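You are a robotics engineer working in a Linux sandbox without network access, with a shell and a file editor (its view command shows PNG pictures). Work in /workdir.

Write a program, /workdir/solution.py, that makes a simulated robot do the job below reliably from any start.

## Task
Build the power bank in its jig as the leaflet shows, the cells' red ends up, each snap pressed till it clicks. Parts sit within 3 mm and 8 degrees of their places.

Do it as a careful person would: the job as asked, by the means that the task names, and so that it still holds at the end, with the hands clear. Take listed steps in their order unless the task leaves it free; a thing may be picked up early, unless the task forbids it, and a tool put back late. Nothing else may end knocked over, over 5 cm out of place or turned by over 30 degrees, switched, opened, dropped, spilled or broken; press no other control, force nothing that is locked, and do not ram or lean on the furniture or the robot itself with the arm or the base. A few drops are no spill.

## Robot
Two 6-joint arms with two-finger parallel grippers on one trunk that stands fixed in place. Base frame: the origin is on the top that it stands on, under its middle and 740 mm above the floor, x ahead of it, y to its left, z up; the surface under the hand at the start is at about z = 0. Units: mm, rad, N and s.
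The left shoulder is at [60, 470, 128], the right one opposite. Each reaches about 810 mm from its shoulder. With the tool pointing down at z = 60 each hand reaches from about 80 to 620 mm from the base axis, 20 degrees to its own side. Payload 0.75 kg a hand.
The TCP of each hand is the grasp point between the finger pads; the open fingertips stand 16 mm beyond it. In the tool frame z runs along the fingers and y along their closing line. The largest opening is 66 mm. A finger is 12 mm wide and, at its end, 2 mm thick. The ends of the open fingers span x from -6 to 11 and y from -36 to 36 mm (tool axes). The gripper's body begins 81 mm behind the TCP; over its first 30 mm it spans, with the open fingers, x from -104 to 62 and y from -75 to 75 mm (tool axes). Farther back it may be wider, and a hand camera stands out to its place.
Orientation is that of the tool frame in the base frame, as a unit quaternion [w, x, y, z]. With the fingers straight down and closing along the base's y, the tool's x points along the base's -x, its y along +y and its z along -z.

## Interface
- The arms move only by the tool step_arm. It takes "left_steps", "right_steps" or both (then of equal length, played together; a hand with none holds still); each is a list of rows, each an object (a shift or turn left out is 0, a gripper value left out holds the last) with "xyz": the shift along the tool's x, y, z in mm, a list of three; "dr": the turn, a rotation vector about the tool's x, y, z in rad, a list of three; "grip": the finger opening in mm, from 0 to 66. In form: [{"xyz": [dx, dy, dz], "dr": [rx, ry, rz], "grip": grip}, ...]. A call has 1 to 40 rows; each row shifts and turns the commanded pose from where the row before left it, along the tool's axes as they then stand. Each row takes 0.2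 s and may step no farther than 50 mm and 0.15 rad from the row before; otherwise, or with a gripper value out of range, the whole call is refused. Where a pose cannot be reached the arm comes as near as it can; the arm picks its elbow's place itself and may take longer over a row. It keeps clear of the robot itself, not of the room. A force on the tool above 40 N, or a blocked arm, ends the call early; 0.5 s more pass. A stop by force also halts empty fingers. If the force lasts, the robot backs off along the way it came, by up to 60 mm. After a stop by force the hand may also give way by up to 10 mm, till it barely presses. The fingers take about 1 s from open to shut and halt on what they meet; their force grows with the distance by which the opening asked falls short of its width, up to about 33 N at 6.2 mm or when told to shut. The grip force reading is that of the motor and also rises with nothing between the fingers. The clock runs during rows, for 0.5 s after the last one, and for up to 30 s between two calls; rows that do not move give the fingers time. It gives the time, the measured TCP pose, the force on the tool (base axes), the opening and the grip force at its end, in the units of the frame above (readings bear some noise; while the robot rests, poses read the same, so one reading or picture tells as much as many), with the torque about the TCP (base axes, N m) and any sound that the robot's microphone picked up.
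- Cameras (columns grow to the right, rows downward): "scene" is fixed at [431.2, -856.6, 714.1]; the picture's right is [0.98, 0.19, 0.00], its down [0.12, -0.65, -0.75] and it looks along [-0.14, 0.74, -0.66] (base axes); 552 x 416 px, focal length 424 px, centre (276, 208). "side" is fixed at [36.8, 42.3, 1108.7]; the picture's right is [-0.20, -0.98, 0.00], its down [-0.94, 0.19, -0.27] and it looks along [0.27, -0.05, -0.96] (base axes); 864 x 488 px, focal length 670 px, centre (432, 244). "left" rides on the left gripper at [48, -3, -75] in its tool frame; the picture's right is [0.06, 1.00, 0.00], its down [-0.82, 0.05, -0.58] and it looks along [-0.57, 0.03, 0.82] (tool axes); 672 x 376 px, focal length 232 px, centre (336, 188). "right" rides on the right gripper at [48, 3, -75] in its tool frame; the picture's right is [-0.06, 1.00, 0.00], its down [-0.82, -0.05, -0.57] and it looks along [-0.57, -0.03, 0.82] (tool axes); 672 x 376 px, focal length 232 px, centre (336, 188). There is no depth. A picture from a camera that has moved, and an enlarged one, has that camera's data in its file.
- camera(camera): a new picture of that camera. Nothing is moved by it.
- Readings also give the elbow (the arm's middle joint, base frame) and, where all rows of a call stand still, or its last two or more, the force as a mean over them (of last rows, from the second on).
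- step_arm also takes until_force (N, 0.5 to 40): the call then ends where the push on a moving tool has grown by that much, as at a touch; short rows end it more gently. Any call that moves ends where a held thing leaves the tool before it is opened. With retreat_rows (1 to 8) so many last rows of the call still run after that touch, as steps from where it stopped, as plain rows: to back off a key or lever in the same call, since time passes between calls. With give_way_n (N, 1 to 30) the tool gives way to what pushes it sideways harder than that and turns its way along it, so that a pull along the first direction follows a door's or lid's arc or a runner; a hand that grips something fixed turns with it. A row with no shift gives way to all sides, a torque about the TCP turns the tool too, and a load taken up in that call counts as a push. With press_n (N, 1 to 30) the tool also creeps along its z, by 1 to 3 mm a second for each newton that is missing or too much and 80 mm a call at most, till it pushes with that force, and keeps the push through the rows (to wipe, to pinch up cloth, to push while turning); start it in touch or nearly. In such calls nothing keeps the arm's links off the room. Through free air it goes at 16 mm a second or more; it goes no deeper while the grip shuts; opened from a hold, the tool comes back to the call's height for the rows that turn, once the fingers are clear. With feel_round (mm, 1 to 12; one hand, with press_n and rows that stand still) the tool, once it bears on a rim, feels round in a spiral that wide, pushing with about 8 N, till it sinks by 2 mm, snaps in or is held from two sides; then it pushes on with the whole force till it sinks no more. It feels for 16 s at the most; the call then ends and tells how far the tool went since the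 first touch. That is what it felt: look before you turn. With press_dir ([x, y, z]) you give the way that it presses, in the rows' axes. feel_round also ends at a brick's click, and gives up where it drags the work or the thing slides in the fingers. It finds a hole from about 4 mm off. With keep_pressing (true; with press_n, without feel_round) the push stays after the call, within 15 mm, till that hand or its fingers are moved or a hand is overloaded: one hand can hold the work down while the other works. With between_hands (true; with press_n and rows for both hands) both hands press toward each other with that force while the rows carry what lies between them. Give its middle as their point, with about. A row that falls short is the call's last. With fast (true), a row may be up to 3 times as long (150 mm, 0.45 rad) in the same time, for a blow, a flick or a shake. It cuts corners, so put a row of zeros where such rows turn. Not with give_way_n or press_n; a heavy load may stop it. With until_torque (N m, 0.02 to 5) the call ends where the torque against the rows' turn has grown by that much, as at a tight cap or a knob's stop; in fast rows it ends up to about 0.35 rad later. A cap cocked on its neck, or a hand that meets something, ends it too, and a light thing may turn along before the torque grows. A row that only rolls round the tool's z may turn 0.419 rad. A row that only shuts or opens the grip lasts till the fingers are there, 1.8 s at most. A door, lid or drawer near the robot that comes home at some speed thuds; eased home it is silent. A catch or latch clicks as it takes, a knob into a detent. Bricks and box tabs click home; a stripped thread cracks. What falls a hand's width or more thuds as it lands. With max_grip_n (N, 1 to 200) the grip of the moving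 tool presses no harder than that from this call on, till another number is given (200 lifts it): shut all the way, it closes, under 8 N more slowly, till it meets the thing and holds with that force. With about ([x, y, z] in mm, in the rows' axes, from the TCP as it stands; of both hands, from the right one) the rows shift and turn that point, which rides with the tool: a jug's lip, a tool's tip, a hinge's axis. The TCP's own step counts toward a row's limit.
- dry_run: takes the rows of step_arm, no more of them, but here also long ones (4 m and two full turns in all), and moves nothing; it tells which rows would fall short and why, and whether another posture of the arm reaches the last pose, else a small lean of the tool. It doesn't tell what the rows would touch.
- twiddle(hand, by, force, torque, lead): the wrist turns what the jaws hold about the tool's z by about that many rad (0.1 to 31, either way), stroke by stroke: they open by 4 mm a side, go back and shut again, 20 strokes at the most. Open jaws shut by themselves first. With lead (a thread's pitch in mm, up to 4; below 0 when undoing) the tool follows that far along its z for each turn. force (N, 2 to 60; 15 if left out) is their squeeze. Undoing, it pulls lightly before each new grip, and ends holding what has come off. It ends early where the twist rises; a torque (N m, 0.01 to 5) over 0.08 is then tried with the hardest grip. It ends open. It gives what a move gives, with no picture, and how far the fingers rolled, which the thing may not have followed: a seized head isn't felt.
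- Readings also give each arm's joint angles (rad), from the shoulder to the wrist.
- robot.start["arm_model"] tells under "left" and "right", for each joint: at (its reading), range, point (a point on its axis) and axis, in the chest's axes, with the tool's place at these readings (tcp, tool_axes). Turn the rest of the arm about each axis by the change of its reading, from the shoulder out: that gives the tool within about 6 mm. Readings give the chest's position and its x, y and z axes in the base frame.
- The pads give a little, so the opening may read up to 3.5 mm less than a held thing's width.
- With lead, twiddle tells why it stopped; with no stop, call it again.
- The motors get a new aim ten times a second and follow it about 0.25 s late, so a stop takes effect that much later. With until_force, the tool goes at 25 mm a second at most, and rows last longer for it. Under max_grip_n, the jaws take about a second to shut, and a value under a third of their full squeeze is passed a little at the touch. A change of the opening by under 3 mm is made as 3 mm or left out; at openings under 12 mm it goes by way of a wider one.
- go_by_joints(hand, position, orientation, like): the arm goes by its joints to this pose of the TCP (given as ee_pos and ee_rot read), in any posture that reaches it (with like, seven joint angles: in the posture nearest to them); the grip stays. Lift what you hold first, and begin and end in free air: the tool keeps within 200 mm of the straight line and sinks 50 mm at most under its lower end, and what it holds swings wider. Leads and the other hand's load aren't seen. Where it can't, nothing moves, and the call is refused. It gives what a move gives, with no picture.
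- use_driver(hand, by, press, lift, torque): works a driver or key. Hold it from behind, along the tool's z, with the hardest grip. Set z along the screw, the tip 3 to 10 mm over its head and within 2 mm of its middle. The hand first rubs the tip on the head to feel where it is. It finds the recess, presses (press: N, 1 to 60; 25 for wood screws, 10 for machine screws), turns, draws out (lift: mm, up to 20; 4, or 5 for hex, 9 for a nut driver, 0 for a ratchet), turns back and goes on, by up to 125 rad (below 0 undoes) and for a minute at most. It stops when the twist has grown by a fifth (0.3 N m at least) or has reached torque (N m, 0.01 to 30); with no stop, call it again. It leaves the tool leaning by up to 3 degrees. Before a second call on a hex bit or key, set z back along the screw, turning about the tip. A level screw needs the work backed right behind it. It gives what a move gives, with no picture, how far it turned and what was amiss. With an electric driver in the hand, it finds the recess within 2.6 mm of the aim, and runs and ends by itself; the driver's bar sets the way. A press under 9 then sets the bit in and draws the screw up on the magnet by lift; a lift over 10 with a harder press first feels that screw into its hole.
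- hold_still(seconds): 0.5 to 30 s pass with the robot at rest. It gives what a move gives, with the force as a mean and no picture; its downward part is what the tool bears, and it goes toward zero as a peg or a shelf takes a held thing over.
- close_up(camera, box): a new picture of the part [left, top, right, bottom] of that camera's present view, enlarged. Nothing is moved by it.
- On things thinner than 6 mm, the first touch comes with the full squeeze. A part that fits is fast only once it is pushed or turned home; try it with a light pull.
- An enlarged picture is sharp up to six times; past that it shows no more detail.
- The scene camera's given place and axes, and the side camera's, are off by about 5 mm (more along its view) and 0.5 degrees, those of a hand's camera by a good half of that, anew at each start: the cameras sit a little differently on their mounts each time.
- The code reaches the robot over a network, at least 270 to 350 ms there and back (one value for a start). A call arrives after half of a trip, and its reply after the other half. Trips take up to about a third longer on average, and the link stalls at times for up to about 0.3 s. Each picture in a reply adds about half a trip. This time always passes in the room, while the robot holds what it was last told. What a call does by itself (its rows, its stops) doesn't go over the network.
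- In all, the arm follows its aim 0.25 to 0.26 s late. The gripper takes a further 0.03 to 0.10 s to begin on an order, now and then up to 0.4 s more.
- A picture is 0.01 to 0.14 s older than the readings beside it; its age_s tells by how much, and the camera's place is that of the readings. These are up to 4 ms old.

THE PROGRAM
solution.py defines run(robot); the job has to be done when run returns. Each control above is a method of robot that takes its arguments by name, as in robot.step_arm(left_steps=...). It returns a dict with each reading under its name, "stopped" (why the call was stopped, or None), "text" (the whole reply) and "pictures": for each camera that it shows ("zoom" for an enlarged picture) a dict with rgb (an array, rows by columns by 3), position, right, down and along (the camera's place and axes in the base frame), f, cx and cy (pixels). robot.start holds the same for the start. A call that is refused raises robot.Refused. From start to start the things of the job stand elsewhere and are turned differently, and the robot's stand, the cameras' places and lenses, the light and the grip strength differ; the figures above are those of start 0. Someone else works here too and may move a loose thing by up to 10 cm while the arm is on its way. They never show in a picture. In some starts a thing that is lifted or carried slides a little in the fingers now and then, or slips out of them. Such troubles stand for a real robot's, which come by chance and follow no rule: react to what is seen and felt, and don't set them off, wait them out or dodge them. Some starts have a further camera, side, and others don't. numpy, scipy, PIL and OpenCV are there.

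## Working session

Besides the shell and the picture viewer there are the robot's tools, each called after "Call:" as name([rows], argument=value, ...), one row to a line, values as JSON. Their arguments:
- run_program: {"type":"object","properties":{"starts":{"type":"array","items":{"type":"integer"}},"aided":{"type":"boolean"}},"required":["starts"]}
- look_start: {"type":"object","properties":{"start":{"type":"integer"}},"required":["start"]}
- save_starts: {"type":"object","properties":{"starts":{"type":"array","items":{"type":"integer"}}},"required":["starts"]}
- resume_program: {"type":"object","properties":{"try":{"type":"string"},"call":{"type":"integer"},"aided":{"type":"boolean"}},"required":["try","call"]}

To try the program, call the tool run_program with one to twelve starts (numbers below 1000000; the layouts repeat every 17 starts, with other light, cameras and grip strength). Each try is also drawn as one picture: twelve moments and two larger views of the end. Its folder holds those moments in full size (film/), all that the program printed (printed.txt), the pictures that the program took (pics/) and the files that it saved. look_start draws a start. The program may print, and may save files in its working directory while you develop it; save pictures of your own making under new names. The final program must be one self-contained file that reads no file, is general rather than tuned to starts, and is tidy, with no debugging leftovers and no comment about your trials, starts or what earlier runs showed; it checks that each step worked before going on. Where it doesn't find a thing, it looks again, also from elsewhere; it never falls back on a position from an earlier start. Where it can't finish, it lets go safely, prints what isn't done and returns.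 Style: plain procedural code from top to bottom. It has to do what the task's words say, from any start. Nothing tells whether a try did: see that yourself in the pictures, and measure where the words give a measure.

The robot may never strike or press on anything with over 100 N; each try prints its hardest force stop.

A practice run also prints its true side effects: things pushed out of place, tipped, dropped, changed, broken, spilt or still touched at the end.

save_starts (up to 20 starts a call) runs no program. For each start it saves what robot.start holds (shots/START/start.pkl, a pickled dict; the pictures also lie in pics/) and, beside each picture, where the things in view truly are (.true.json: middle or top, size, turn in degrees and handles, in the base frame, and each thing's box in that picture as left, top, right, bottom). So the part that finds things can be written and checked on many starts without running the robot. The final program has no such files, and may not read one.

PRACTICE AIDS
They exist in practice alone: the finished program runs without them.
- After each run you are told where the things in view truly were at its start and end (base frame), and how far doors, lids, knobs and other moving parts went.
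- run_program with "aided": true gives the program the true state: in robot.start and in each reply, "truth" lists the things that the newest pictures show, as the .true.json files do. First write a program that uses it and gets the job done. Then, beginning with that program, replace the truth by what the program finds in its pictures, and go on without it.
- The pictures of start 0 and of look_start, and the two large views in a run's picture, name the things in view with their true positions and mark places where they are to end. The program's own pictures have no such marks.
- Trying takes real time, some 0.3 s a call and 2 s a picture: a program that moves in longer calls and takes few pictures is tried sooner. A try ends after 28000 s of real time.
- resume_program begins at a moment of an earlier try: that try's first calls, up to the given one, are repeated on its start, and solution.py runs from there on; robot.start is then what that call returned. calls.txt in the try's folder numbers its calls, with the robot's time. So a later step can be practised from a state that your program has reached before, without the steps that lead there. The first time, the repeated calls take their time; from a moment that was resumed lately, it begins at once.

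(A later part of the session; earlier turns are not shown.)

```bash
cd /workdir && wc -l src/*.py && cat src/55_find.py
```

```text
   225 src/10_geometry.py
    89 src/20_shapes.py
   172 src/30_vision.py
   306 src/40_arm.py
    44 src/50_eyes.py
    68 src/52_calibrate.py
   252 src/55_find.py
   158 src/58_survey.py
   103 src/60_space.py
   200 src/65_plan.py
   306 src/70_handle.py
   172 src/80_job.py
  2095 total

# ---------------------------------------------------------------- finding things by their colour and outline

GRID = 2.5  # mm for each pixel of a plan of the table


def colour_gap(rgb, colour):
    ratio = np.log((rgb + 20) / (colour + 20))
    level = ratio.mean(-1)
    return ((ratio - level[..., None]) ** 2).sum(-1) + 0.08 * level ** 2


def colour_plan(views, colour, height, ignored=()):
    """A plan of how much the pictures show a colour at a height, with the place of the plan's first pixel."""
    outlines = [at_height(view, np.array(view.rgb.shape[1::-1]) * [(0, 0), (1, 0), (1, 1), (0, 1)], height) for view in views]
    low = np.maximum(np.vstack(outlines).min(0)[:2], (-250, -720))
    size = np.maximum((np.minimum(np.vstack(outlines).max(0)[:2], (850, 720)) - low) / GRID, 8).astype(int)
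    total, seen = np.zeros(size[::-1], np.float32), np.zeros(size[::-1], np.float32)
    colour = np.float32(colour)
    tolerance = 0.4 * max(colour_gap(np.float32(TABLE), colour), colour_gap(np.float32(TABLE), np.float32(STEEL)))
    for view, outline in zip(views, outlines):
        small = cv2.resize(view.rgb, None, fx=0.5, fy=0.5, interpolation=cv2.INTER_AREA).astype(np.float32)
        alike = np.exp(-colour_gap(small, colour) / tolerance).astype(np.float32)
        clear = np.ones_like(alike)
        for points in [apply(item.pose, piece.points) for item in view.fingers + list(ignored) for piece in item.shape.solids]:
            if apply(inverse(view.pose), points)[:, 2].min() > 5:
                cv2.fillConvexPoly(clear, cv2.convexHull(np.round(project(view, points) / 2).astype(np.int32)), 0)
        warp = cv2.getPerspectiveTransform(np.float32(project(view, outline) / 2 - 0.5), np.float32((outline[:, :2] - low) / GRID))
        clear = cv2.erode(clear, np.ones((5, 5)))
        total += cv2.warpPerspective(alike * clear, warp, tuple(size.tolist()))
        seen += cv2.warpPerspective(clear, warp, tuple(size.tolist()))
    return total / np.maximum(seen, 1), low


def table_outline(views):
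    """The convex outline of the table top, as far as the pictures show it."""
    plan, low = colour_plan(views, TABLE, 0)
    rows, columns = np.nonzero(cv2.erode(np.uint8(plan > 0.45), np.ones((7, 7))))
    return low + GRID * cv2.convexHull(np.c_[columns, rows].astype(np.int32))[:, 0]


def open_ground(size, low, scene, aloft=False):
    """A plan that is 1 where a loose thing may lie: on the table, or aloft on the work."""
    plan = np.zeros(size, np.float32)
    outlines = [(corners_of(scene.jig)[:, :2] if aloft else scene.table, 1)]
    outlines += [(corners_of(item)[:, :2], 0) for item in scene.loose]
    for item in [] if aloft else scene.fixtures:
        for piece in item.shape.solids:
            points = apply(item.pose, piece.points)
            if item.shape is LEAFLET:
                points = np.vstack([points, points + 400 * item.pose[:3, 1]])
            if item.shape not in (TRAY, RACK) and points[:, 2].max() > 9:
                outlines.append((points[:, :2], 0))
    for points, value in outlines:
        cv2.fillConvexPoly(plan, cv2.convexHull(np.round((points - low) / GRID).astype(np.int32)), value)
    return plan


def patch_kernel(inner, outer, yaw):
    """Gives the mean over a turned rectangle, less that over its surround; both are (x, y, length, width)."""
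    count = math.ceil((norm(outer[:2]) + norm(outer[2:]) / 2) / GRID)
    x, y = np.meshgrid(*[np.arange(-count, count + 1) * GRID] * 2)
    along, across = x * math.cos(yaw) + y * math.sin(yaw), y * math.cos(yaw) - x * math.sin(yaw)
    inside, within = ((abs(along - r[0]) <= r[2] / 2) & (abs(across - r[1]) <= r[3] / 2) for r in (inner, outer))
    return np.float32(inside / inside.sum() - 0.7 * (within & ~inside) / (within & ~inside).sum())


def patches(plan, free, low, inner, outer, yaws, most):
    """The places and turns at which a rectangle stands out of a plan, the clearest first."""
    scores = np.array([cv2.filter2D(plan, -1, patch_kernel(inner, outer, yaw), borderType=cv2.BORDER_CONSTANT) for yaw in yaws])
    best, found = scores.max(0) * free, []
    while len(found) < most and best.max() > 0.04:
        row, column = np.unravel_index(best.argmax(), best.shape)
        found.append(flat(*(low + GRID * np.array([column, row])), 0, yaws[scores[:, row, column].argmax()]))
        cv2.circle(best, (int(column), int(row)), int(max(0.8 * min(inner[2:]), 16) / GRID), 0, -1)
    return found


def hunches(views, model, rest, scene, known, most):
    """Poses in which the colours that no known thing accounts for suggest that a part lies."""
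    length, width, height = np.ptp(apply(rest, model.corners), axis=0)
    middle = apply(rest, model.middle)[2]
    marks = [(model.colour, middle + (0 if model is CELL else 0.35 * height), np.array([0, 0, length, width]))]
    yaws = [0.0] if abs(length - width) < 2 else np.arange(0, 360 if model is CIRCUIT else 180, 10) * DEG
    if model is CELL and height > 60:
        marks.append((WHITE, middle + height / 2, np.array([0, 0, 13, 13])))
    if model is EMITTER:
        marks.append(((232, 232, 165), middle + height / 2, np.array([0, 0, 10, 10])))
    if model is CIRCUIT:
        marks.append((PORT, middle + height / 2, np.array([-19, 0, 13, 25])))
    poses, aloft = [], middle - height / 2 > 15
    ignored = [item for item in scene.fixtures if item.shape in (MAST, ARM_BASE)] + known + ([] if aloft else scene.built)
    for colour, level, inner in marks:
        plan, low = colour_plan(views, colour, level, ignored)
        free = open_ground(plan.shape, low, scene, aloft)
        poses.append(patches(plan * free, free, low, inner, inner + [0, 0, 20, 20], yaws, most))
    return [found[k] @ rest for k in range(most) for found in poses if k < len(found)]


def fixture_hunches(views, model, scene):
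    length, width, height = model.high - model.low
    plan, low = colour_plan(views, CARD if model is CARTON else TABLE, height if model is not LEAFLET else 0)
    free = open_ground(plan.shape, low, scene)
    if model is CARTON:
        return patches(plan, cv2.dilate(free, np.ones((100, 100))), low, np.array([0, 0, length, width]),
                       np.array([0, 0, length + 40, width + 40]), np.arange(0, 180, 6) * DEG, 1)
    if model is LEAFLET:
        return patches(1 - plan, cv2.erode(free, np.ones((40, 40))), low, np.array([0, 55, length, 110]),
                       np.array([0, 35, length + 40, 150]), np.arange(-130, -49, 2) * DEG, 4)
    for item in scene.fixtures:
        cv2.fillConvexPoly(plan, cv2.convexHull(np.round((corners_of(item)[:, :2] - low) / GRID).astype(np.int32)), 1)
    return patches((1 - plan) * free, free, low, np.array([0, 0, length, width]), np.array([0, 0, length + 30, width + 30]),
                   np.arange(-180, 0, 4) * DEG, 3)


def find_fixture(views, model, scene):
    """Finds one of the large things, which no single picture shows whole; None if it is not there."""
    yaws = [0, math.pi / 2] if model is CARTON else [0]
    best = None
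    for item in [turned(thing(model, pose), yaw) for pose in fixture_hunches(views, model, scene) for yaw in yaws]:
        nearest = sorted(views, key=lambda view: -share_shown(view, item) / pixel_size(view, item))[:5]
        turns = np.array([-20, -13, -6, 0, 6, 13, 20] if model is CARTON else [-3, 0, 3]) * DEG
        item.pose = coarse_search(nearest, item, [], 80 if model in (CARTON, LEAFLET) else 35, turns, 7 if model in (CARTON, LEAFLET) else 5)
        for reach in (16, 8):
            result = fit(nearest, item, [], spread(25, 0.1, 0.01, 8), reach)
            item.pose = result.pose
        item.score = result.quality * min(result.support / 120, 1)
        if item.score > (best.score if best else 0.2):
            best = item
    return best


def share_shown(view, item, others=()):
    points = apply(item.pose, item.shape.samples[::max(1, len(item.shape.samples) // 30), :3])
    pixels = project(view, points)
    shown = in_picture(view, pixels)
    if shown.any():
        shown &= cast(view.pose[:3, 3], rays_of(view, pixels), view.fingers + list(others))[0] > norm(points - view.pose[:3, 3], axis=1) - 3
    return shown.mean()


def colour_match(view, item, others):
    """How well the colours of a thing agree with a picture, from 0 to 1."""
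    outline = project(view, corners_of(item))
    pixels = np.stack(np.meshgrid(*[np.linspace(a, b, 36) for a, b in zip(outline.min(0), outline.max(0))]), -1)
    seen, pixels = read(view.rgb, pixels).reshape(-1, 3).astype(float), pixels.reshape(-1, 2)
    _, colour, owner = cast(view.pose[:3, 3], rays_of(view, pixels), [item] + list(others) + view.fingers)
    own = (owner == 0) & in_picture(view, pixels)
    if own.sum() < 20:
        return 0.0
    glares = (0, 0.15, 0.35, 0.6) if item.shape in (CIRCUIT, EMITTER) else (0, 0.12) if item.shape in (CELL, SLEEVE) else (0,)
    shades = (0.5, 1, 1.8, 2.8) if item.shape is SLEEVE else (1, 1.5) if item.shape is CELL else (1,)
    gaps = [colour_gap(seen[own], shade * colour[own] * (1 - glare) + 235 * glare) for glare in glares for shade in shades]
    return np.exp(-np.min(gaps, axis=0) / 0.05).mean()


def neighbours(item, things, distance=110):
    return [other for other in things if other is not item
            and norm(middle_of(other) - middle_of(item)) < distance + item.shape.radius + other.shape.radius]


def judge(view, item, others, reach, yaws, prior):
    """Searches one picture near a supposed pose; gives the fit with a score from 0 to 1."""
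    step = max(1.0, 1.8 * pixel_size(view, item), reach / 12)
    pose = coarse_search([view], item, others, reach, yaws, step)
    result = fit([view], thing(item.shape, pose), others, prior, 2.5 * step, item.pose)
    result.score = result.quality * math.sqrt(colour_match(view, thing(item.shape, result.pose), others))
    result.evidence = result.score ** 2 * result.support
    return result


def examine(views, item, things, reach, yaws, lean=3.0):
    """Fits a thing near its supposed pose in the pictures that show it best; gives it with a score and its evidence."""
    shares = [share_shown(view, item) for view in views]
    ranked = sorted(range(len(views)), key=lambda k: -shares[k] ** 2 / pixel_size(views[k], item))
    views = [views[k] for k in ranked[:4] if shares[k] >= max(0.3, max(shares) - 0.4)]
    others = neighbours(item, things)
    results = [judge(view, item, others, reach, yaws, spread(reach, 8, lean, 10)) for view in views]
    if not results:
        return Record(shape=item.shape, pose=item.pose, score=0.0, evidence=0.0)
    first = int(np.argmax([result.score for result in results]))
    best, results = results[first], [results[first]]
    for view in views[:first] + views[first + 1:] if best.score > 0.25 else []:
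        doubt = best.covariance + np.diag(spread(1.5, 1, 0.5, 0.5) ** 2)
        results.append(judge(view, thing(item.shape, best.pose), others, 8, [0], doubt))
        if results[-1].score > 0.7 * results[0].score:
            best = results[-1]
    scores = [result.score for result in results]
    return Record(shape=item.shape, pose=best.pose, score=(max(scores) + np.mean(scores)) / 2,
                  evidence=sum(result.evidence for result in results) / len(views))


def flips_of(item):
    """The other poses in which a part fills the same space."""
    axes = (X, Y, Z) if item.shape.repeats == 1 else (X,)
    return [item.pose @ frame(item.shape.middle, turn(axis * math.pi)) @ frame(-item.shape.middle) for axis in axes]


def read_lettering(views, sleeve):
    """Which way up the sleeve is: of the two lines of lettering on a wide side, the longer is nearer to the top."""
    spots = [(side * x, -28.5, z + rise) for z in (49, 35) for side in SIDES for x in range(28, 35) for rise in (-2, 0, 2)]
    lead = 0.0
    for view in sorted(views, key=lambda view: -share_shown(view, sleeve) ** 2 / pixel_size(view, sleeve))[:3]:
        eye = view.pose[:3, 3]
        for pose in equivalents(SLEEVE, judge(view, sleeve, [], 6, [0], spread(4, 4, 1, 2)).pose):
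            points = apply(pose, spots)
            pixels = project(view, points)
            if (in_picture(view, pixels).all() and unit(points[0] - eye) @ pose[:3, 1] > 0.35
                    and (cast(eye, rays_of(view, pixels), view.fingers)[2] < 0).all()):
                lead += read(view.rgb, pixels.reshape(2, -1, 2))[..., 0].mean(1) @ [1, -1]
    note("lettering", lead)
    return sleeve.pose if lead > -12 else flips_of(sleeve)[0]


def overlap(item, other):
    """Whether the middle of either thing lies within the other."""
    return any(clearance(middle_of(a)[None], [b]) < 0 for a, b in ((item, other), (other, item)))


def could_lie(scene, item):
    """Whether a part would neither float nor lie within another."""
    points = apply(item.pose, item.shape.samples[:, :3])
    borne = points[:, 2].min() < 22 or clearance(points, obstacles(scene)) < 7
    return borne and middle_of(item)[2] > -6 and clearance(middle_of(item)[None], scene.built + scene.loose) > -2


def sightings(scene, views, model, rests, wanted, guesses=(), lean=3.0, enough=0.52):
    """The parts of one kind that the pictures show in the given rests or near the guessed poses, the surest first."""
    things, sure = obstacles(scene), []
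    found = [examine(views, thing(model, pose), things, 6, [0], lean) for pose in guesses]
    for rest in rests:
        upright = abs(rest[2, 2]) > 0.7
        quarters = range(2) if model is SLEEVE else [0] if model.repeats > 1 and upright else [0, 2]
        yaws = [0] if model.repeats == ROUND and upright else np.array([-18, -12, -6, 0, 6, 12, 18]) * DEG
        known = [other for other in scene.loose + sure if other.shape is model or other.shape is CELL]
        for pose in hunches(views, model, rest, scene, known, wanted - len(sure) + (5 if enough < 1 else 1)) if len(sure) < wanted else []:
            item = thing(model, pose)
            if len(sure) < wanted and not any(overlap(item, other) for other in sure):
                reach = 25 if model in (CELL, SLEEVE) else 15
                tries = [examine(views, turned(item, k * math.pi / 2), things + sure, reach, yaws, lean) for k in quarters]
                best = max(tries, key=lambda seen: seen.score)
                if could_lie(scene, best):
                    found = sorted(found + [best], key=lambda seen: -seen.evidence)
                    found = [a for k, a in enumerate(found) if not any(same_place(a, b) for b in found[:k])]
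                    sure = [other for other in found if other.score > enough + 0.12 * (model is DISPLAY)]
    for item in found:
        item.score -= 0.1 * sum(phantom.shape is model and same_place(item, phantom) for phantom in scene.phantoms)
    return sorted(found, key=lambda seen: -seen.score)


def same_place(item, other):
    return norm(middle_of(item) - middle_of(other)) < max(14, 0.45 * item.shape.radius) or overlap(item, other)
```

```bash
cd /workdir && cat src/80_job.py && cat src/58_survey.py
```

```text
# ---------------------------------------------------------------- the job

def step_of(model, base, place, gates, rise, spot, drops=(0,), snaps=False):
    """A part, the part that it goes onto, its place on the jig, and the spot on it where a fingertip may press.

    Heights over that place: gates, where it meets the rest; rise, where it is clear; drops, where it may be let go.
    """
    return Record(model=model, base=base, seat=flat(*place), gates=gates, rise=rise, spot=spot, drops=drops, snaps=snaps)


STEPS = [step_of(LOWER, JIG, (0, 0, 10), (11,), 40, (0, 0, 26)),
         *[step_of(CELL, LOWER, (x, y, 10), (26,), 80, (0, 0, 65), (0, 4, 8, 11, 14, 17, 20)) for x, y in SOCKETS],
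         step_of(UPPER, CELL, (0, 0, 63), (12,), 40, (0, 0, 15)),
         step_of(PLATE, UPPER, (0, 0, 78), (7,), 35, (0, 0, 3), (0, 1, 2, 3, 4)),
         step_of(CIRCUIT, PLATE, (0, 0, 81.2), (2,), 30, (5, 1, 2.2), snaps=True),
         step_of(EMITTER, CIRCUIT, (19, -12, 83.5), (2,), 30, (0, 0, 11), (0, 1), snaps=True),
         step_of(DISPLAY, CIRCUIT, (13, 7, 83.5), (2,), 30, (0, 0, 11), (0, 1), snaps=True),
         step_of(SLEEVE, JIG, (0, 0, 16), (68, 5.5), 100, (0, 0, 84), snaps=True),
         step_of(CAP, SLEEVE, (0, 0, 94.5), (5.5,), 35, (0, 0, 13.5), (0, 1, 2, 3), snaps=True),
         step_of(KNOB, CAP, (36, 0, 108), (2,), 30, (0, 0, 7), (0, 1), snaps=True)]
MOST_TRIES = 16


def make_scene(robot):
    arms = [make_arm(robot, name) for name in ("left", "right")]
    jig = thing(JIG, np.eye(4))
    fixtures = [jig, thing(MAST, np.eye(4))] + [thing(ARM_BASE, frame(arm.points[1] * [1, 1, 0])) for arm in arms]
    return Record(arms=arms, jig=jig, fixtures=fixtures, loose=[], built=[], steps=list(STEPS), sights=[], table=None,
                  busy=None, shunned=[], phantoms=[])


def holder_of(scene):
    return next((arm for arm in scene.arms if arm.held is not None), None)


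def next_move(scene, step, items, leeway):
    """The stances for the next move of a step's part: where to take it (None if it is held) and where to put it."""
    model, holder, things = step.model, holder_of(scene), obstacles(scene)
    options = [(arm, GRASPS[model]) for arm in scene.arms]
    on_work = [item for item in items if lies_on_work(scene, item)]
    fixed = [item for item in things if item not in on_work]
    target = make_site(equivalents(model, scene.jig.pose @ step.seat), fixed, step.rise, step.drops, (2.5,),
                       (-1.0 if holder else 0.3) - leeway / 2, exact=True)
    if holder:
        holder.hold.pose = inverse(holder.in_hand)
        options, sources = [(holder, [holder.hold])] + options, [make_site([holder.held.pose], [])]
    else:
        sources = [make_site(equivalents(model, item.pose), things, gaps=(9, 4.5, 2.5), least=1.2 - leeway, item=item)
                   for item in on_work or items]
    cost, *move = best_route(options, sources, [], target, scene.shunned)
    if cost > 2 * MOVE_COST + 8:
        cost, *move = best_route(options, sources, stopovers(scene, model, things), target, scene.shunned)
    if cost == math.inf:
        raise Setback("no way to move the " + model.name)
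    note("plan", model.name, move[1].arm.name, cost, "seat" if move[1].site is target else move[1].pose[:3, 3], [round(math.acos(-(m.pose @ m.hold.pose)[2, 2]) / DEG) for m in move if m], move[1].drop, round(time.process_time()))
    return move


def lies_on_work(scene, item):
    return (abs(apply(inverse(scene.jig.pose), middle_of(item))[:2]) < (60, 40)).all()


def advance(scene, steps, stuck, leeway):
    """Makes one move toward the end of one of the steps, which are all for the same kind of part."""
    model = steps[0].model
    if holder_of(scene) is None:
        items = [item for item in scene.loose if item.shape is model]
        if not items:
            raise Setback("the %s is not to be found" % model.name)
        scene.busy = items[0]
        for step, item in itertools.product([] if stuck else steps, items):
            beside, above, angle = offset_from(item, scene.jig.pose @ step.seat)
            for view in look_over(scene, middle_of(item), 170, (0,)) if beside < 6 and abs(above) < 7 and angle < 10 else []:
                scene.busy = item
                return secure(scene, view.arm, step, item, scene.jig.pose)
        plan = next_move(scene, steps[0], items, leeway)[0]
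        scene.busy = plan.site.item
        scene.shunned.append(plan.hold)
        take(scene, plan)
    if holder_of(scene) is not None:
        plan = next_move(scene, steps[0], [], leeway)[1]
        if plan.site.exact:
            put_in(scene, plan, steps[0])
        else:
            set_down(scene, plan)
            scene.shunned.pop()


def clear_hands(scene):
    """Takes the empty hands up into free air and opens them."""
    for arm in scene.arms:
        if arm.held is None and abs(arm.joints - arm.rest).max() > 0.2:
            if headroom(arm, arm.joints, obstacles(scene)) < 10:
                let_go(arm)
            follow(arm, ascent(arm, arm.joints, obstacles(scene)))
            set_grip(arm, 66)


def recover(scene, steps, setback, in_hand):
    """After a setback: looks anew for a part that is not held. A held one is tried again, then taken afresh, then put back."""
    step, item, holder = steps[0], scene.busy, holder_of(scene)
    if holder and in_hand < 4:
        holder.hold.weak |= in_hand > 1
        return follow(holder, ascent(holder, holder.joints, obstacles(scene)))
    if holder:
        put_back(scene, holder)
    guesses = [scene.jig.pose @ other.seat for other in steps]
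    place = scene.jig.pose[:3, 3]
    if item in scene.loose:
        scene.loose.remove(item)
        place, guesses = middle_of(item), [item.pose] + guesses
        scene.phantoms += [item] * isinstance(setback, Unseen)
    else:
        scene.phantoms.clear()
    clear_hands(scene)
    top = max(corners_of(other)[:, 2].max() for other in scene.built + [scene.jig])
    search(scene, step.model, place, sorted({round(step.seat[2, 3] + step.gates[0]), round(top)}), guesses)


def do_step(scene):
    """Works on the next step until it is done, or one that comes in any order with it."""
    steps = [step for step in scene.steps if step.model is scene.steps[0].model]
    count, setback, failures, in_hand = len(scene.steps), None, 0, 0
    scene.shunned.clear()
    for arm in scene.arms:
        arm.snaps = 0
    for _ in range(MOST_TRIES):
        try:
            if setback:
                stuck, earlier, setback = isinstance(setback, Stuck), setback, None
                recover(scene, steps, earlier, in_hand)
            else:
                stuck = False
            advance(scene, steps, stuck, min(failures / 2, 2))
        except Setback as error:
            note("SETBACK", error)
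            setback, failures, in_hand = error, failures + 1, in_hand + 1 if holder_of(scene) else 0
        if len(scene.steps) < count:
            return
    raise setback or Setback("the %s does not get to its seat" % steps[0].model.name)


def finish(scene):
    """Leaves nothing in the hands, and takes them clear of the work."""
    for attempt in range(4):
        try:
            if holder_of(scene) and attempt < 2:
                put_back(scene, holder_of(scene))
            elif holder_of(scene):
                lay_down(holder_of(scene))
        except Setback as setback:
            print("While putting a part back:", setback)
    for arm in scene.arms * 2:
        try:
            clear_hands(scene)
            if abs(arm.joints - arm.rest).max() > 0.2:
                travel(scene, arm, arm.rest)
        except Setback as setback:
            print("While drawing back:", setback)


def run(robot):
    scene = make_scene(robot)
    try:
        survey(scene)
        while scene.steps:
            do_step(scene)
        print("The power bank is built.")
    except Setback as setback:
        print("Stopped, because %s. Not put in: %s." % (setback, ", ".join(step.model.name for step in scene.steps)))
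    finish(scene)

# ---------------------------------------------------------------- getting to know the table

NEEDED = {SLEEVE: 1, UPPER: 1, PLATE: 1, CELL: 8, LOWER: 1, CAP: 1, CIRCUIT: 1, DISPLAY: 1, EMITTER: 1, KNOB: 1}
SMALL = (DISPLAY, EMITTER, KNOB)
# distance, lean, swing and roll of the camera
JIG_VIEWS = [(360, 20, 0, 0), (290, 30, 35, 0), (290, 30, -35, 0), (290, 22, 0, 90), (290, 12, 0, 165), (290, 22, 0, -90), (420, 45, 0, 0)]
SPARE_JIG_VIEWS = [(330, 32, 0, 160), (330, 35, 20, 60), (330, 35, -20, -60), (300, 38, 0, 0)]


def swing_to(arm, joints):
    """A plain swing, for moves high above the table."""
    follow(arm, joint_path(arm, arm.joints, joints))


def sweep(arm, radius, lean):
    """Pictures of the table on a ring round the arm's base."""
    side, views = np.sign(arm.points[1, 1]), []
    for heading in range(-100, 9, 18):
        target = arm.points[1] * [1, 1, 0] + turn(Z * side * heading * DEG) @ X * radius
        swing_to(arm, reach_for(arm, viewpoint(arm, target, 430, lean * DEG, 0, side * 90 * DEG)))
        views.append(look(arm))
    swing_to(arm, arm.rest)
    return views


def find_jig(scene, views):
    """Finds the jig in the pictures, or else in further ones from other rings."""
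    found = spot_jig(views)
    for arm, (radius, lean) in itertools.product(scene.arms, ((540, 28), (340, 0))):
        if not found or found[0].score < 0.3:
            found = spot_jig(sweep(arm, radius, lean))
    if not found or found[0].score < 0.3:
        raise Setback("the jig is not to be seen")
    scene.jig.pose = flat(*found[0].pose[:2, 3], 0, yaw_of(found[0].pose))
    note_jig(scene, found[0])
    adjust(scene)


def calibrate(scene, arm):
    """Looks at the jig from several sides to learn the errors of an arm's readings."""
    views, good = [], 0
    for number, (distance, *angles) in enumerate(JIG_VIEWS + SPARE_JIG_VIEWS):
        joints = joints_for(arm, viewpoint(arm, scene.jig.pose[:3, 3], distance, *np.radians(angles)))
        if joints is None or number >= len(JIG_VIEWS) and good >= 6:
            continue
        swing_to(arm, joints)
        views.append(look(arm))
        result = fit_jig(views[-1], scene.jig.pose, 25)
        if result.score < 0.4:
            result = max([result] + spot_jig(views[-1:]), key=lambda found: found.score)
        if result.score > 0.33:
            note_jig(scene, result)
            adjust(scene)
            good += 1
    swing_to(arm, arm.rest)
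    note("calibrated", arm.name, good, len(views), arm.errors / DEG * np.r_[[1] * 6, [DEG] * 3, 1, 1])
    if good < 3:
        raise Setback("the %s hand's camera does not make out the jig" % arm.name)
    return views


def missing(scene, model):
    return NEEDED[model] - sum(item.shape is model for item in scene.loose + scene.built)


def add_part(scene, views, item):
    if item.shape is SLEEVE:
        item.pose = read_lettering(views, item)
    scene.loose.append(item)


def look_over(scene, place, distance, swings):
    """Pictures of a place from several sides, taken by the nearer arm if it can."""
    views, things = [], obstacles(scene)
    arms = sorted(scene.arms, key=lambda arm: norm(arm.points[1] - place))
    for swing in swings:
        for scale, arm, lean in itertools.product((1, 1.3, 1.7), arms, (25, 12, 0, 38, -15, 50)):
            joints = joints_for(arm, viewpoint(arm, place, scale * distance, lean * DEG, swing * DEG))
            if joints is not None and headroom(arm, joints, things) > 20:
                travel(scene, arm, joints)
                views.append(look(arm))
                break
    return views


def survey(scene):
    """Calibrates the arms and finds the jig, the furniture and the parts."""
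    swing_to(scene.arms[1], scene.arms[1].rest)
    views = []
    for arm in scene.arms:
        own = sweep(arm, 430, 12)
        fit_mount(arm, own)
        views += own
    find_jig(scene, views)
    for arm in scene.arms:
        views += calibrate(scene, arm)
    views = [place_view(view) for view in views]
    scene.table = table_outline(views)
    for model in (LEAFLET, CARTON, RACK, TRAY):
        item = find_fixture(views, model, scene)
        scene.fixtures += [item] if item else []
        if item and model is TRAY:
            views += look_over(scene, item.pose[:3, 3], 270, (-25, 25))
    for model, wanted in NEEDED.items():
        rotations = ON_SIDE[:1] if model is SLEEVE else UPRIGHT + ON_SIDE[:1] if model is CELL else UPRIGHT
        rests = [raised(resting(model, rotation), 10 if model in SMALL + (PLATE,) else 0) for rotation in rotations]
        for item in sightings(scene, views, model, rests, wanted)[:wanted]:
            if item.score > 0.33:
                add_part(scene, views, item)
    note("found", [(i.shape.name[:5], round(float(i.score), 2)) for i in scene.loose + scene.fixtures[4:]])
    for model in NEEDED:
        search(scene, model, scene.jig.pose[:3, 3])


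# ---------------------------------------------------------------- looking for parts that are not where they were

def review(scene, views, place):
    """Forgets the loose parts round a place that new pictures do not bear out."""
    for item in [item for item in scene.loose if norm((middle_of(item) - place)[:2]) < 150]:
        others = neighbours(item, obstacles(scene))
        clear = [view for view in views if share_shown(view, item, others) > 0.8]
        if clear and examine(clear, item, others, 7, [0]).score < 0.22:
            note("gone", item.shape.name, middle_of(item))
            scene.loose.remove(item)


def pick_out(scene, views, model, heights, guesses):
    """Adds a missing part to the scene if the pictures show it in any rest, and closer ones agree."""
    rests = [raised(resting(model, rotation), height) for height in heights for rotation in FALLEN_RESTS[model]]
    for item in sightings(scene, views, model, rests, 1, guesses, lean=6)[:3]:
        note("candidate", model.name, item.score, middle_of(item), round(tilt_of(item.pose) / DEG), view=views[0] if item.score > 0.27 else None, items=[item])
        if item.score > 0.27:
            close = look_over(scene, middle_of(item), 190, (-30, 30))
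            floor = min(heights, key=lambda height: abs(corners_of(item)[:, 2].min() - height))
            rests = [raised(resting(model, rotation), floor) for rotation in FALLEN_RESTS[model]]
            for best in sightings(scene, close, model, rests, 1, [item.pose, *guesses], lean=10, enough=1)[:1] if close else []:
                note("closer", model.name, best.score, middle_of(best), round(tilt_of(best.pose) / DEG), view=close[0], items=[best])
                if best.score > 0.4:
                    add_part(scene, close, best)
                    return


def search(scene, model, place, heights=(), guesses=()):
    """Looks for a missing part round a place, then farther and farther away; heights are those of the work's top."""
    table = np.float32(scene.table)
    spots = [np.array([x, y, 10.0]) for x in range(-90, 600, 165) for y in range(-525, 526, 210)
             if cv2.pointPolygonTest(table, (x, y), True) > -40 and math.hypot(x - 60, abs(y) - 470) > 130]
    for spot in [np.r_[place[:2], 10.0]] + sorted(spots, key=lambda spot: norm(spot - place)):
        if missing(scene, model) <= 0:
            return
        views = look_over(scene, spot, 330, (-20, 20))
        if views:
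            review(scene, views, spot)
            on_work = norm((spot - scene.jig.pose[:3, 3])[:2]) < 180
            for lost in [model] + [other for other in NEEDED if other is not model and missing(scene, other) > 0]:
                own = lost is model
                pick_out(scene, views, lost, [3] + list(heights if own and on_work else ()), guesses if own else ())
```

```bash
cd /workdir && cat src/70_handle.py
```

```text
# ---------------------------------------------------------------- taking parts and setting them down

GENTLE, FIRM, HARD = (2,), (3, 7, 11, 15), (3, 7, 11, 15, 19, 23, 27, 32, 38)  # forces of a press, in N


def surroundings(item, margin):
    return np.vstack([corners_of(item) + margin * np.array([x, y, 0]) for x, y in CORNERS])


def sight_part(view, item, others, reach, prior):
    """Corrects the pose of a part from a picture; gives the fit."""
    spins = item.shape.repeats == ROUND and abs(item.pose[2, 2]) > 0.9
    yaws = [0] if spins or reach < 5 else np.array([-8, -4, 0, 4, 8]) * DEG
    result = judge(view, item, others, reach, yaws, prior)
    note("sight", item.shape.name, result.score, result.quality, difference(result.pose, item.pose), view=view, items=[thing(item.shape, result.pose)])
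    if result.score < 0.35 and result.quality < 0.7:
        raise Unseen("the %s is not where it was" % item.shape.name)
    result = fit([view], thing(item.shape, result.pose), others, prior, 1.2, item.pose)
    item.pose = result.pose
    return result


def right_way_round(view, item, others):
    """The pose, among those that fill the same space, that a picture bears out best."""
    if item.shape is SLEEVE:
        return read_lettering([view], item)
    poses = [item.pose] + flips_of(item)
    evidence = [judge(view, thing(item.shape, pose), others, 3, [0], spread(2, 1.5, 2, 2)).evidence for pose in poses]
    note("flips", np.array(evidence))
    return poses[np.argmax([1.2 * evidence[0]] + evidence[1:])]


def grip_doubt(arm, pose, slide):
    """The covariance of a pose for a held part that may have slid so far between the pads, and turned there."""
    tool, wobble = tool_of(arm), 0.7 if arm.width > 5 else slide
    carry = np.kron(np.eye(2), tool[:3, :3])
    carry[:3, 3:] = np.cross(np.eye(3), pose[:3, 3] - apply(tool, GRIP_POINT)).T @ tool[:3, :3]
    return carry @ np.diag(np.r_[slide / 2, 0.6, slide / 2, np.array([wobble, slide ** 2 / 16, wobble]) * DEG] ** 2) @ carry.T


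def bite_of(arm):
    """How far the held part reaches in between the fingers."""
    start = TIP - 60 * Z + Y * (arm.width / 2 - 0.9)
    return 60 - min(60, *[cast(start + X * x, Z[None], [thing(arm.held.shape, arm.in_hand)])[0][0] for x in (-3, 0, 3)])


def sight_held(scene, arm):
    """Finds how the held part sits in the hand, and whether it is still held well."""
    item, others, best = arm.held, obstacles(scene), None
    item.pose = tool_of(arm) @ arm.in_hand
    view = look(arm, surroundings(item, 8))
    down = unit(-view.tool[2, :3] * [1, 0, 1])
    guesses = [(0 * Z, 0, 3), (0 * Z, 0, 8), (6 * down, 0, 5), (12 * down, 0, 5), (8 * Z, 0, 5)]
    for shift, twist, slide in guesses + [(0 * Z, twist, 10) for twist in (15, -15, 30, -30)]:
        pose = view.tool @ frame(GRIP_POINT + shift, turn(Y * twist * DEG)) @ frame(-GRIP_POINT) @ arm.in_hand
        result = fit([view], thing(item.shape, pose), others, grip_doubt(arm, pose, slide), slide)
        result = fit([view], thing(item.shape, result.pose), others, grip_doubt(arm, pose, slide), 1.2, pose)
        if best is None or result.quality > max(best.quality + 0.1, 0.55) and result.support > best.support:
            best = result
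        if best.quality > 0.7:
            break
    note("held", item.shape.name, best.quality, best.support, difference(inverse(view.tool) @ best.pose, arm.in_hand), bite_of(arm), view=view, items=[thing(item.shape, best.pose)])
    if best.quality < 0.4:
        raise Setback("the %s is not to be made out in the hand" % item.shape.name)
    item.pose, arm.in_hand = best.pose, inverse(view.tool) @ best.pose
    if not arm.hold.weak and bite_of(arm) < min(0.5 * arm.bite - 0.5, 5):
        arm.hold.weak = True
        raise Setback("the %s has slid to the fingertips" % item.shape.name)


def look_past(scene, arm):
    """A picture of the work, past the held part."""
    view = look(arm, corners_of(scene.jig))
    view.fingers = view.fingers + [thing(arm.held.shape, view.tool @ arm.in_hand)]
    return view


def take(scene, plan):
    """Picks a loose part up, looking at it on the way in; leaves it if it lies otherwise than the plan has it."""
    arm, hold, item = plan.arm, plan.hold, plan.site.item
    planned, spin, others = item.pose, inverse(item.pose) @ plan.pose, neighbours(item, obstacles(scene))
    travel(scene, arm, reach_for(arm, backed(plan.pose @ hold.pose, STANDOFF), plan.joints))
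    arm.span = plan.opening
    set_grip(arm, arm.span)
    prior = spread(10, 4, 2, 8)
    for reach, distance in ((14, 24), (3, 0)):
        view = look(arm, surroundings(item, reach + 6))
        prior = sight_part(view, item, others, reach, prior).covariance + np.diag(spread(0.4, 0.4, 0.2, 0.2) ** 2)
        if distance:
            item.pose = right_way_round(view, item, others)
        if norm(corners_of(item) - apply(planned, item.shape.corners), axis=1).max() > 9 + item.shape.radius / 15:
            note("lies otherwise", difference(item.pose, planned))
            return move_to(arm, backed(tool_of(arm), 0 if distance else 40))
        tool = item.pose @ spin @ hold.pose
        move_to(arm, backed(tool, distance))
        trim(arm, backed(tool, distance), TIP, 1.0 if distance == 0 else 2.0, 1.2 if distance == 0 else 4)
    if norm(miss_of(arm, tool, TIP)) > 4:
        raise Unseen("the fingers do not get round the %s" % item.shape.name)
    set_grip(arm, hold.width - 8.5 if hold.width > 22 else 0)
    note("gripped", arm.opening, hold.width, miss_of(arm, tool, TIP), arm.reply[arm.name + "_gripper_force"])
    if not max(hold.width - 4, 0.3) < arm.opening < hold.width + 2:
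        raise Unseen("the fingers did not close on the %s" % item.shape.name)
    arm.held, arm.width, arm.hold, arm.origin = item, hold.width, Record(width=hold.width, cost=0.0, weak=hold.weak), arm.joints
    arm.in_hand = frame(-Y * apply(inverse(tool_of(arm)) @ tool, TIP)[1]) @ inverse(tool_of(arm)) @ item.pose @ spin
    arm.bite = bite_of(arm)
    move_to(arm, raised(tool_of(arm), 22), stride=10)
    sight_held(scene, arm)


def let_go(arm):
    """Opens the fingers and draws them back along their own length."""
    arm.held = None
    set_grip(arm, arm.span)
    move_to(arm, backed(tool_of(arm), 45))


def tool_for(arm, pose, height=0.0):
    """The pose of the tool that puts the held part so high over the given pose."""
    return raised(pose, height) @ inverse(arm.in_hand)


def set_down(scene, plan):
    """Stands the held part on the table."""
    arm, item = plan.arm, plan.arm.held
    travel(scene, arm, reach_for(arm, tool_for(arm, plan.pose, plan.site.rise), plan.joints))
    sight_held(scene, arm)
    move_to(arm, tool_for(arm, plan.pose, 10))
    sight_held(scene, arm)
    foot = apply(inverse(tool_for(arm, plan.pose)), apply(plan.pose, item.shape.middle) * [1, 1, 0])
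    move_to(arm, over(arm, tool_for(arm, plan.pose), foot, 5), stride=5)
    sink(arm, foot, miss_of(arm, tool_for(arm, plan.pose), foot)[2] + 2.5)
    press(arm, foot, GENTLE)
    note("set down", miss_of(arm, tool_for(arm, plan.pose), foot), arm.reply[arm.name + "_force"])
    item.pose = frame(miss_of(arm, tool_for(arm, plan.pose), foot) * [1, 1, 0]) @ plan.pose
    arm.span = plan.opening
    let_go(arm)


def put_back(scene, arm):
    """Returns the held part to where it was taken from."""
    tool = tool_at(arm, arm.origin)
    travel(scene, arm, reach_for(arm, raised(tool, 22), arm.origin))
    move_to(arm, raised(tool, 1), stride=4, free=False)
    arm.held.pose = tool_of(arm) @ arm.in_hand
    let_go(arm)


def lay_down(arm):
    """Lowers the held part where the hand is till it rests on something, and lets go of it."""
    aim = tool_of(arm)
    while miss_of(arm, aim, TIP)[2] < 5:
        aim = raised(aim, -6)
        move_to(arm, aim, free=False)
    let_go(arm)


# ---------------------------------------------------------------- putting parts in their seats

def locate_base(scene, step, views, jig, reach):
    """Where the jig would lie for the arm that took these pictures, judged by what the step's part goes onto."""
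    standing = [scene.jig] + scene.built
    work, pose = joined(standing, scene.jig.pose), jig
    for span in (reach, 1.5):
        pose = fit(views, thing(work, pose), [], spread(reach / 2, reach / 2, 0.5, 0.5), span, jig).pose
    base = joined([item for item in standing if item.shape is step.base], scene.jig.pose)
    others = [thing(item.shape, pose @ inverse(scene.jig.pose) @ item.pose) for item in standing if item.shape is not step.base]
    result = fit(views, thing(base, pose), others, spread(0.8, 0.5, 0.15, 1), 2.5)
    result = fit(views, thing(base, result.pose), others, spread(0.8, 0.5, 0.15, 1), 1.2, pose)
    note("base", result.quality, result.support, difference(pose, jig), difference(result.pose, pose), view=views[-1], items=[thing(base, result.pose)])
    if result.quality < 0.3 and result.expected > 60:
        raise Setback("the %s is not in its place" % step.base.name)
    return result.pose


def pass_gate(scene, arm, step, seat, gate, views, jig):
    """Lowers the held part past the height at which it meets the rest; gives the pose of the jig as last seen."""
    for _ in range(5):
        move_to(arm, over(arm, tool_for(arm, jig @ seat, gate), arm.in_hand[:3, 3], 4.5), stride=6)
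        sight_held(scene, arm)
        jig = locate_base(scene, step, views + [look_past(scene, arm)], jig, 2)
        aim, foot = tool_for(arm, jig @ seat, gate), arm.in_hand[:3, 3]
        trim(arm, over(arm, aim, foot, 4.5), foot, 0.5, 2)
        note("over", miss_of(arm, aim, foot), arm.reply[arm.name + "_force"])
        sink(arm, foot, miss_of(arm, aim, foot)[2] + min(4, gate + 1))
        note("sunk", miss_of(arm, aim, foot), arm.reply[arm.name + "_force"], arm.reply.get("heard"))
        if gate < 4 and (norm(miss_of(arm, aim, foot)[:2]) < 1 or snap_heard(scene)):
            return jig
        if gate > 4 and miss_of(arm, aim, foot)[2] > -2:
            sink(arm, foot, 4)
            note("sunk more", miss_of(arm, aim, foot), arm.reply[arm.name + "_force"], arm.reply.get("heard"))
        if gate > 4 and miss_of(arm, aim, foot)[2] < -2:
            return jig
        move_to(arm, tool_for(arm, jig @ seat, gate + 12))
    raise Setback("the %s does not go in" % arm.held.shape.name)


def misfit(scene, arm, step, item, seat, jig):
    """Looks at a part that was let go at its seat; gives how far it is off, or None if it is not to be seen there."""
    seated = thing(item.shape, jig @ seat)
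    view = look(arm, np.vstack([corners_of(scene.jig), surroundings(seated, 8)]))
    view.fingers = view.fingers + [seated]
    jig = locate_base(scene, step, [view], jig, 3)
    view = look(arm, surroundings(seated, 12))
    others = [thing(other.shape, jig @ inverse(scene.jig.pose) @ other.pose) for other in scene.built + [scene.jig]]
    result = fit([view], thing(item.shape, jig @ seat), others, spread(2, 6, 3, 3), 6)
    result = fit([view], thing(item.shape, result.pose), others, spread(2, 6, 3, 3), 1.5, jig @ seat)
    note("seated", result.quality, difference(inverse(jig) @ result.pose, seat), view=view, items=[thing(item.shape, result.pose)])
    if result.quality < 0.4:
        return None
    pose = right_way_round(view, thing(item.shape, result.pose), others) if item.shape is CELL else result.pose
    item.pose = scene.jig.pose @ inverse(jig) @ pose
    return offset_from(item, scene.jig.pose @ seat)


def offset_from(item, seat):
    """How far a part lies beside and above a seat (mm), and how far it is turned from it (degrees)."""
    shift = middle_of(item) - apply(seat, item.shape.middle)
    angle = min(norm(difference(item.pose, pose)[3:]) for pose in equivalents(item.shape, seat))
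    return norm(shift[:2]), shift[2], (tilt_of(item.pose) if item.shape.repeats == ROUND else angle) / DEG


def press_home(scene, item, spot, forces):
    """Presses on a spot of a part with the shut fingertips, or with one on either wall of the sleeve; gives the arm that did."""
    span, yaws = (66, (-145, -35, 35, 145)) if item.shape is SLEEVE else (0, range(0, 360, 15))
    site = make_site([flat(*apply(item.pose, spot) + 3 * Z, yaw_of(item.pose) + yaw * DEG) for yaw in yaws], obstacles(scene), gaps=(0,))
    holds = pinches(0 * Z, (40, span, 0), 0, 0, faces=(0,))[2:-2]
    plans = [plan for plan in (best_stance(arm, hold, site) for arm in scene.arms for hold in holds) if plan]
    if not plans:
        raise Setback("no way to press on the " + item.shape.name)
    plan = min(plans, key=lambda plan: plan.cost + min(norm(plan.joints - plan.arm.joints), 2))
    arm, tool = plan.arm, plan.pose @ plan.hold.pose
    travel(scene, arm, reach_for(arm, raised(tool, 25), plan.joints))
    set_grip(arm, 50)
    sight_part(look(arm, surroundings(item, 10)), item, neighbours(item, obstacles(scene)), 4, spread(2, 1.5, 1, 1))
    arm.span = span
    set_grip(arm, span)
    tip = TIP + X * HALF_TIP * np.clip(-8 * tool[2, 0], -1, 1) * (span == 0)
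    tool = frame(apply(item.pose, spot) - apply(tool, tip)) @ tool
    move_to(arm, over(arm, tool, tip, 5), stride=8)
    trim(arm, over(arm, tool, tip, 5), tip, 1.2, 3)
    sink(arm, tip, miss_of(arm, tool, tip)[2] + 2)
    note("touch", miss_of(arm, tool, tip), arm.reply[arm.name + "_force"])
    if not snap_heard(scene):
        press(arm, tip, forces)
    move_to(arm, raised(tool_of(arm), 35), stride=10)
    set_grip(arm, 66)
    return arm


def snap_heard(scene):
    return sum(arm.snaps for arm in scene.arms) > 0


def secure(scene, arm, step, item, jig):
    """Makes sure that a part that lies at its seat is home, pressing on it if it is not; then counts it as built."""
    seat = min(equivalents(item.shape, step.seat), key=lambda pose: norm(difference(scene.jig.pose @ pose, item.pose)[3:]))
    for presses_left in (2, 1, 0):
        off = misfit(scene, arm, step, item, seat, jig)
        near = off is not None and off[0] < 3.5 and abs(off[1]) < 4.5 and off[2] < 8
        if step.snaps:
            home = snap_heard(scene) and (off is None or off[0] < 6 and off[2] < 15)
        else:
            home = near and off[0] < 2.6 and off[1] < 2.5 and off[2] < 4.5
        if home:
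            scene.loose.remove(item)
            scene.built.append(thing(item.shape, scene.jig.pose @ seat))
            scene.steps.remove(step)
            return
        if off is None:
            raise Unseen("the %s is not to be seen in its seat" % item.shape.name)
        if not near or not presses_left:
            raise Stuck("the %s does not go home" % item.shape.name)
        arm, jig = press_home(scene, item, step.spot, HARD if step.snaps else FIRM[:2]), scene.jig.pose


def put_in(scene, plan, step):
    """Brings the held part into its seat and makes sure that it sits there."""
    arm, item, jig = plan.arm, plan.arm.held, scene.jig.pose
    seat, arm.span, views = inverse(jig) @ plan.pose, plan.opening, []
    travel(scene, arm, reach_for(arm, tool_for(arm, plan.pose, step.rise), plan.joints))
    sight_held(scene, arm)
    for side in SIDES if item.shape.radius > 36 else ():
        above = tool_for(arm, plan.pose, step.rise)
        aside = frame(side * 45 * unit(above[:3, 1] * [1, 1, 0])) @ above
        joints = joints_for(arm, aside, plan.joints)
        if joints is not None and clearance(carried_points(arm, joints), obstacles(scene)) > 6:
            move_to(arm, aside)
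            views.append(look_past(scene, arm))
    move_to(arm, tool_for(arm, plan.pose, step.rise))
    views.append(look_past(scene, arm))
    jig = locate_base(scene, step, views, jig, 5)
    for gate in step.gates:
        move_to(arm, tool_for(arm, jig @ seat, gate + 12), stride=10)
        jig = pass_gate(scene, arm, step, seat, gate, views, jig)
    if step.gates[-1] > 4:
        move_to(arm, tool_for(arm, jig @ seat, plan.drop - 1), stride=4, free=False)
    note("down", miss_of(arm, tool_for(arm, jig @ seat), arm.in_hand[:3, 3]), arm.reply[arm.name + "_force"])
    if miss_of(arm, tool_for(arm, jig @ seat), arm.in_hand[:3, 3])[2] > plan.drop + 6:
        raise Setback("the %s does not go down" % item.shape.name)
    if plan.drop == 0 and not snap_heard(scene) and item.shape is not CELL and tool_of(arm)[2, 2] < -0.75:
        press(arm, arm.in_hand[:3, 3], FIRM if step.snaps else GENTLE)
    note("pressed", miss_of(arm, tool_for(arm, jig @ seat), arm.in_hand[:3, 3]), arm.snaps)
    item.pose = scene.jig.pose @ seat
    let_go(arm)
    secure(scene, arm, step, item, jig)
```

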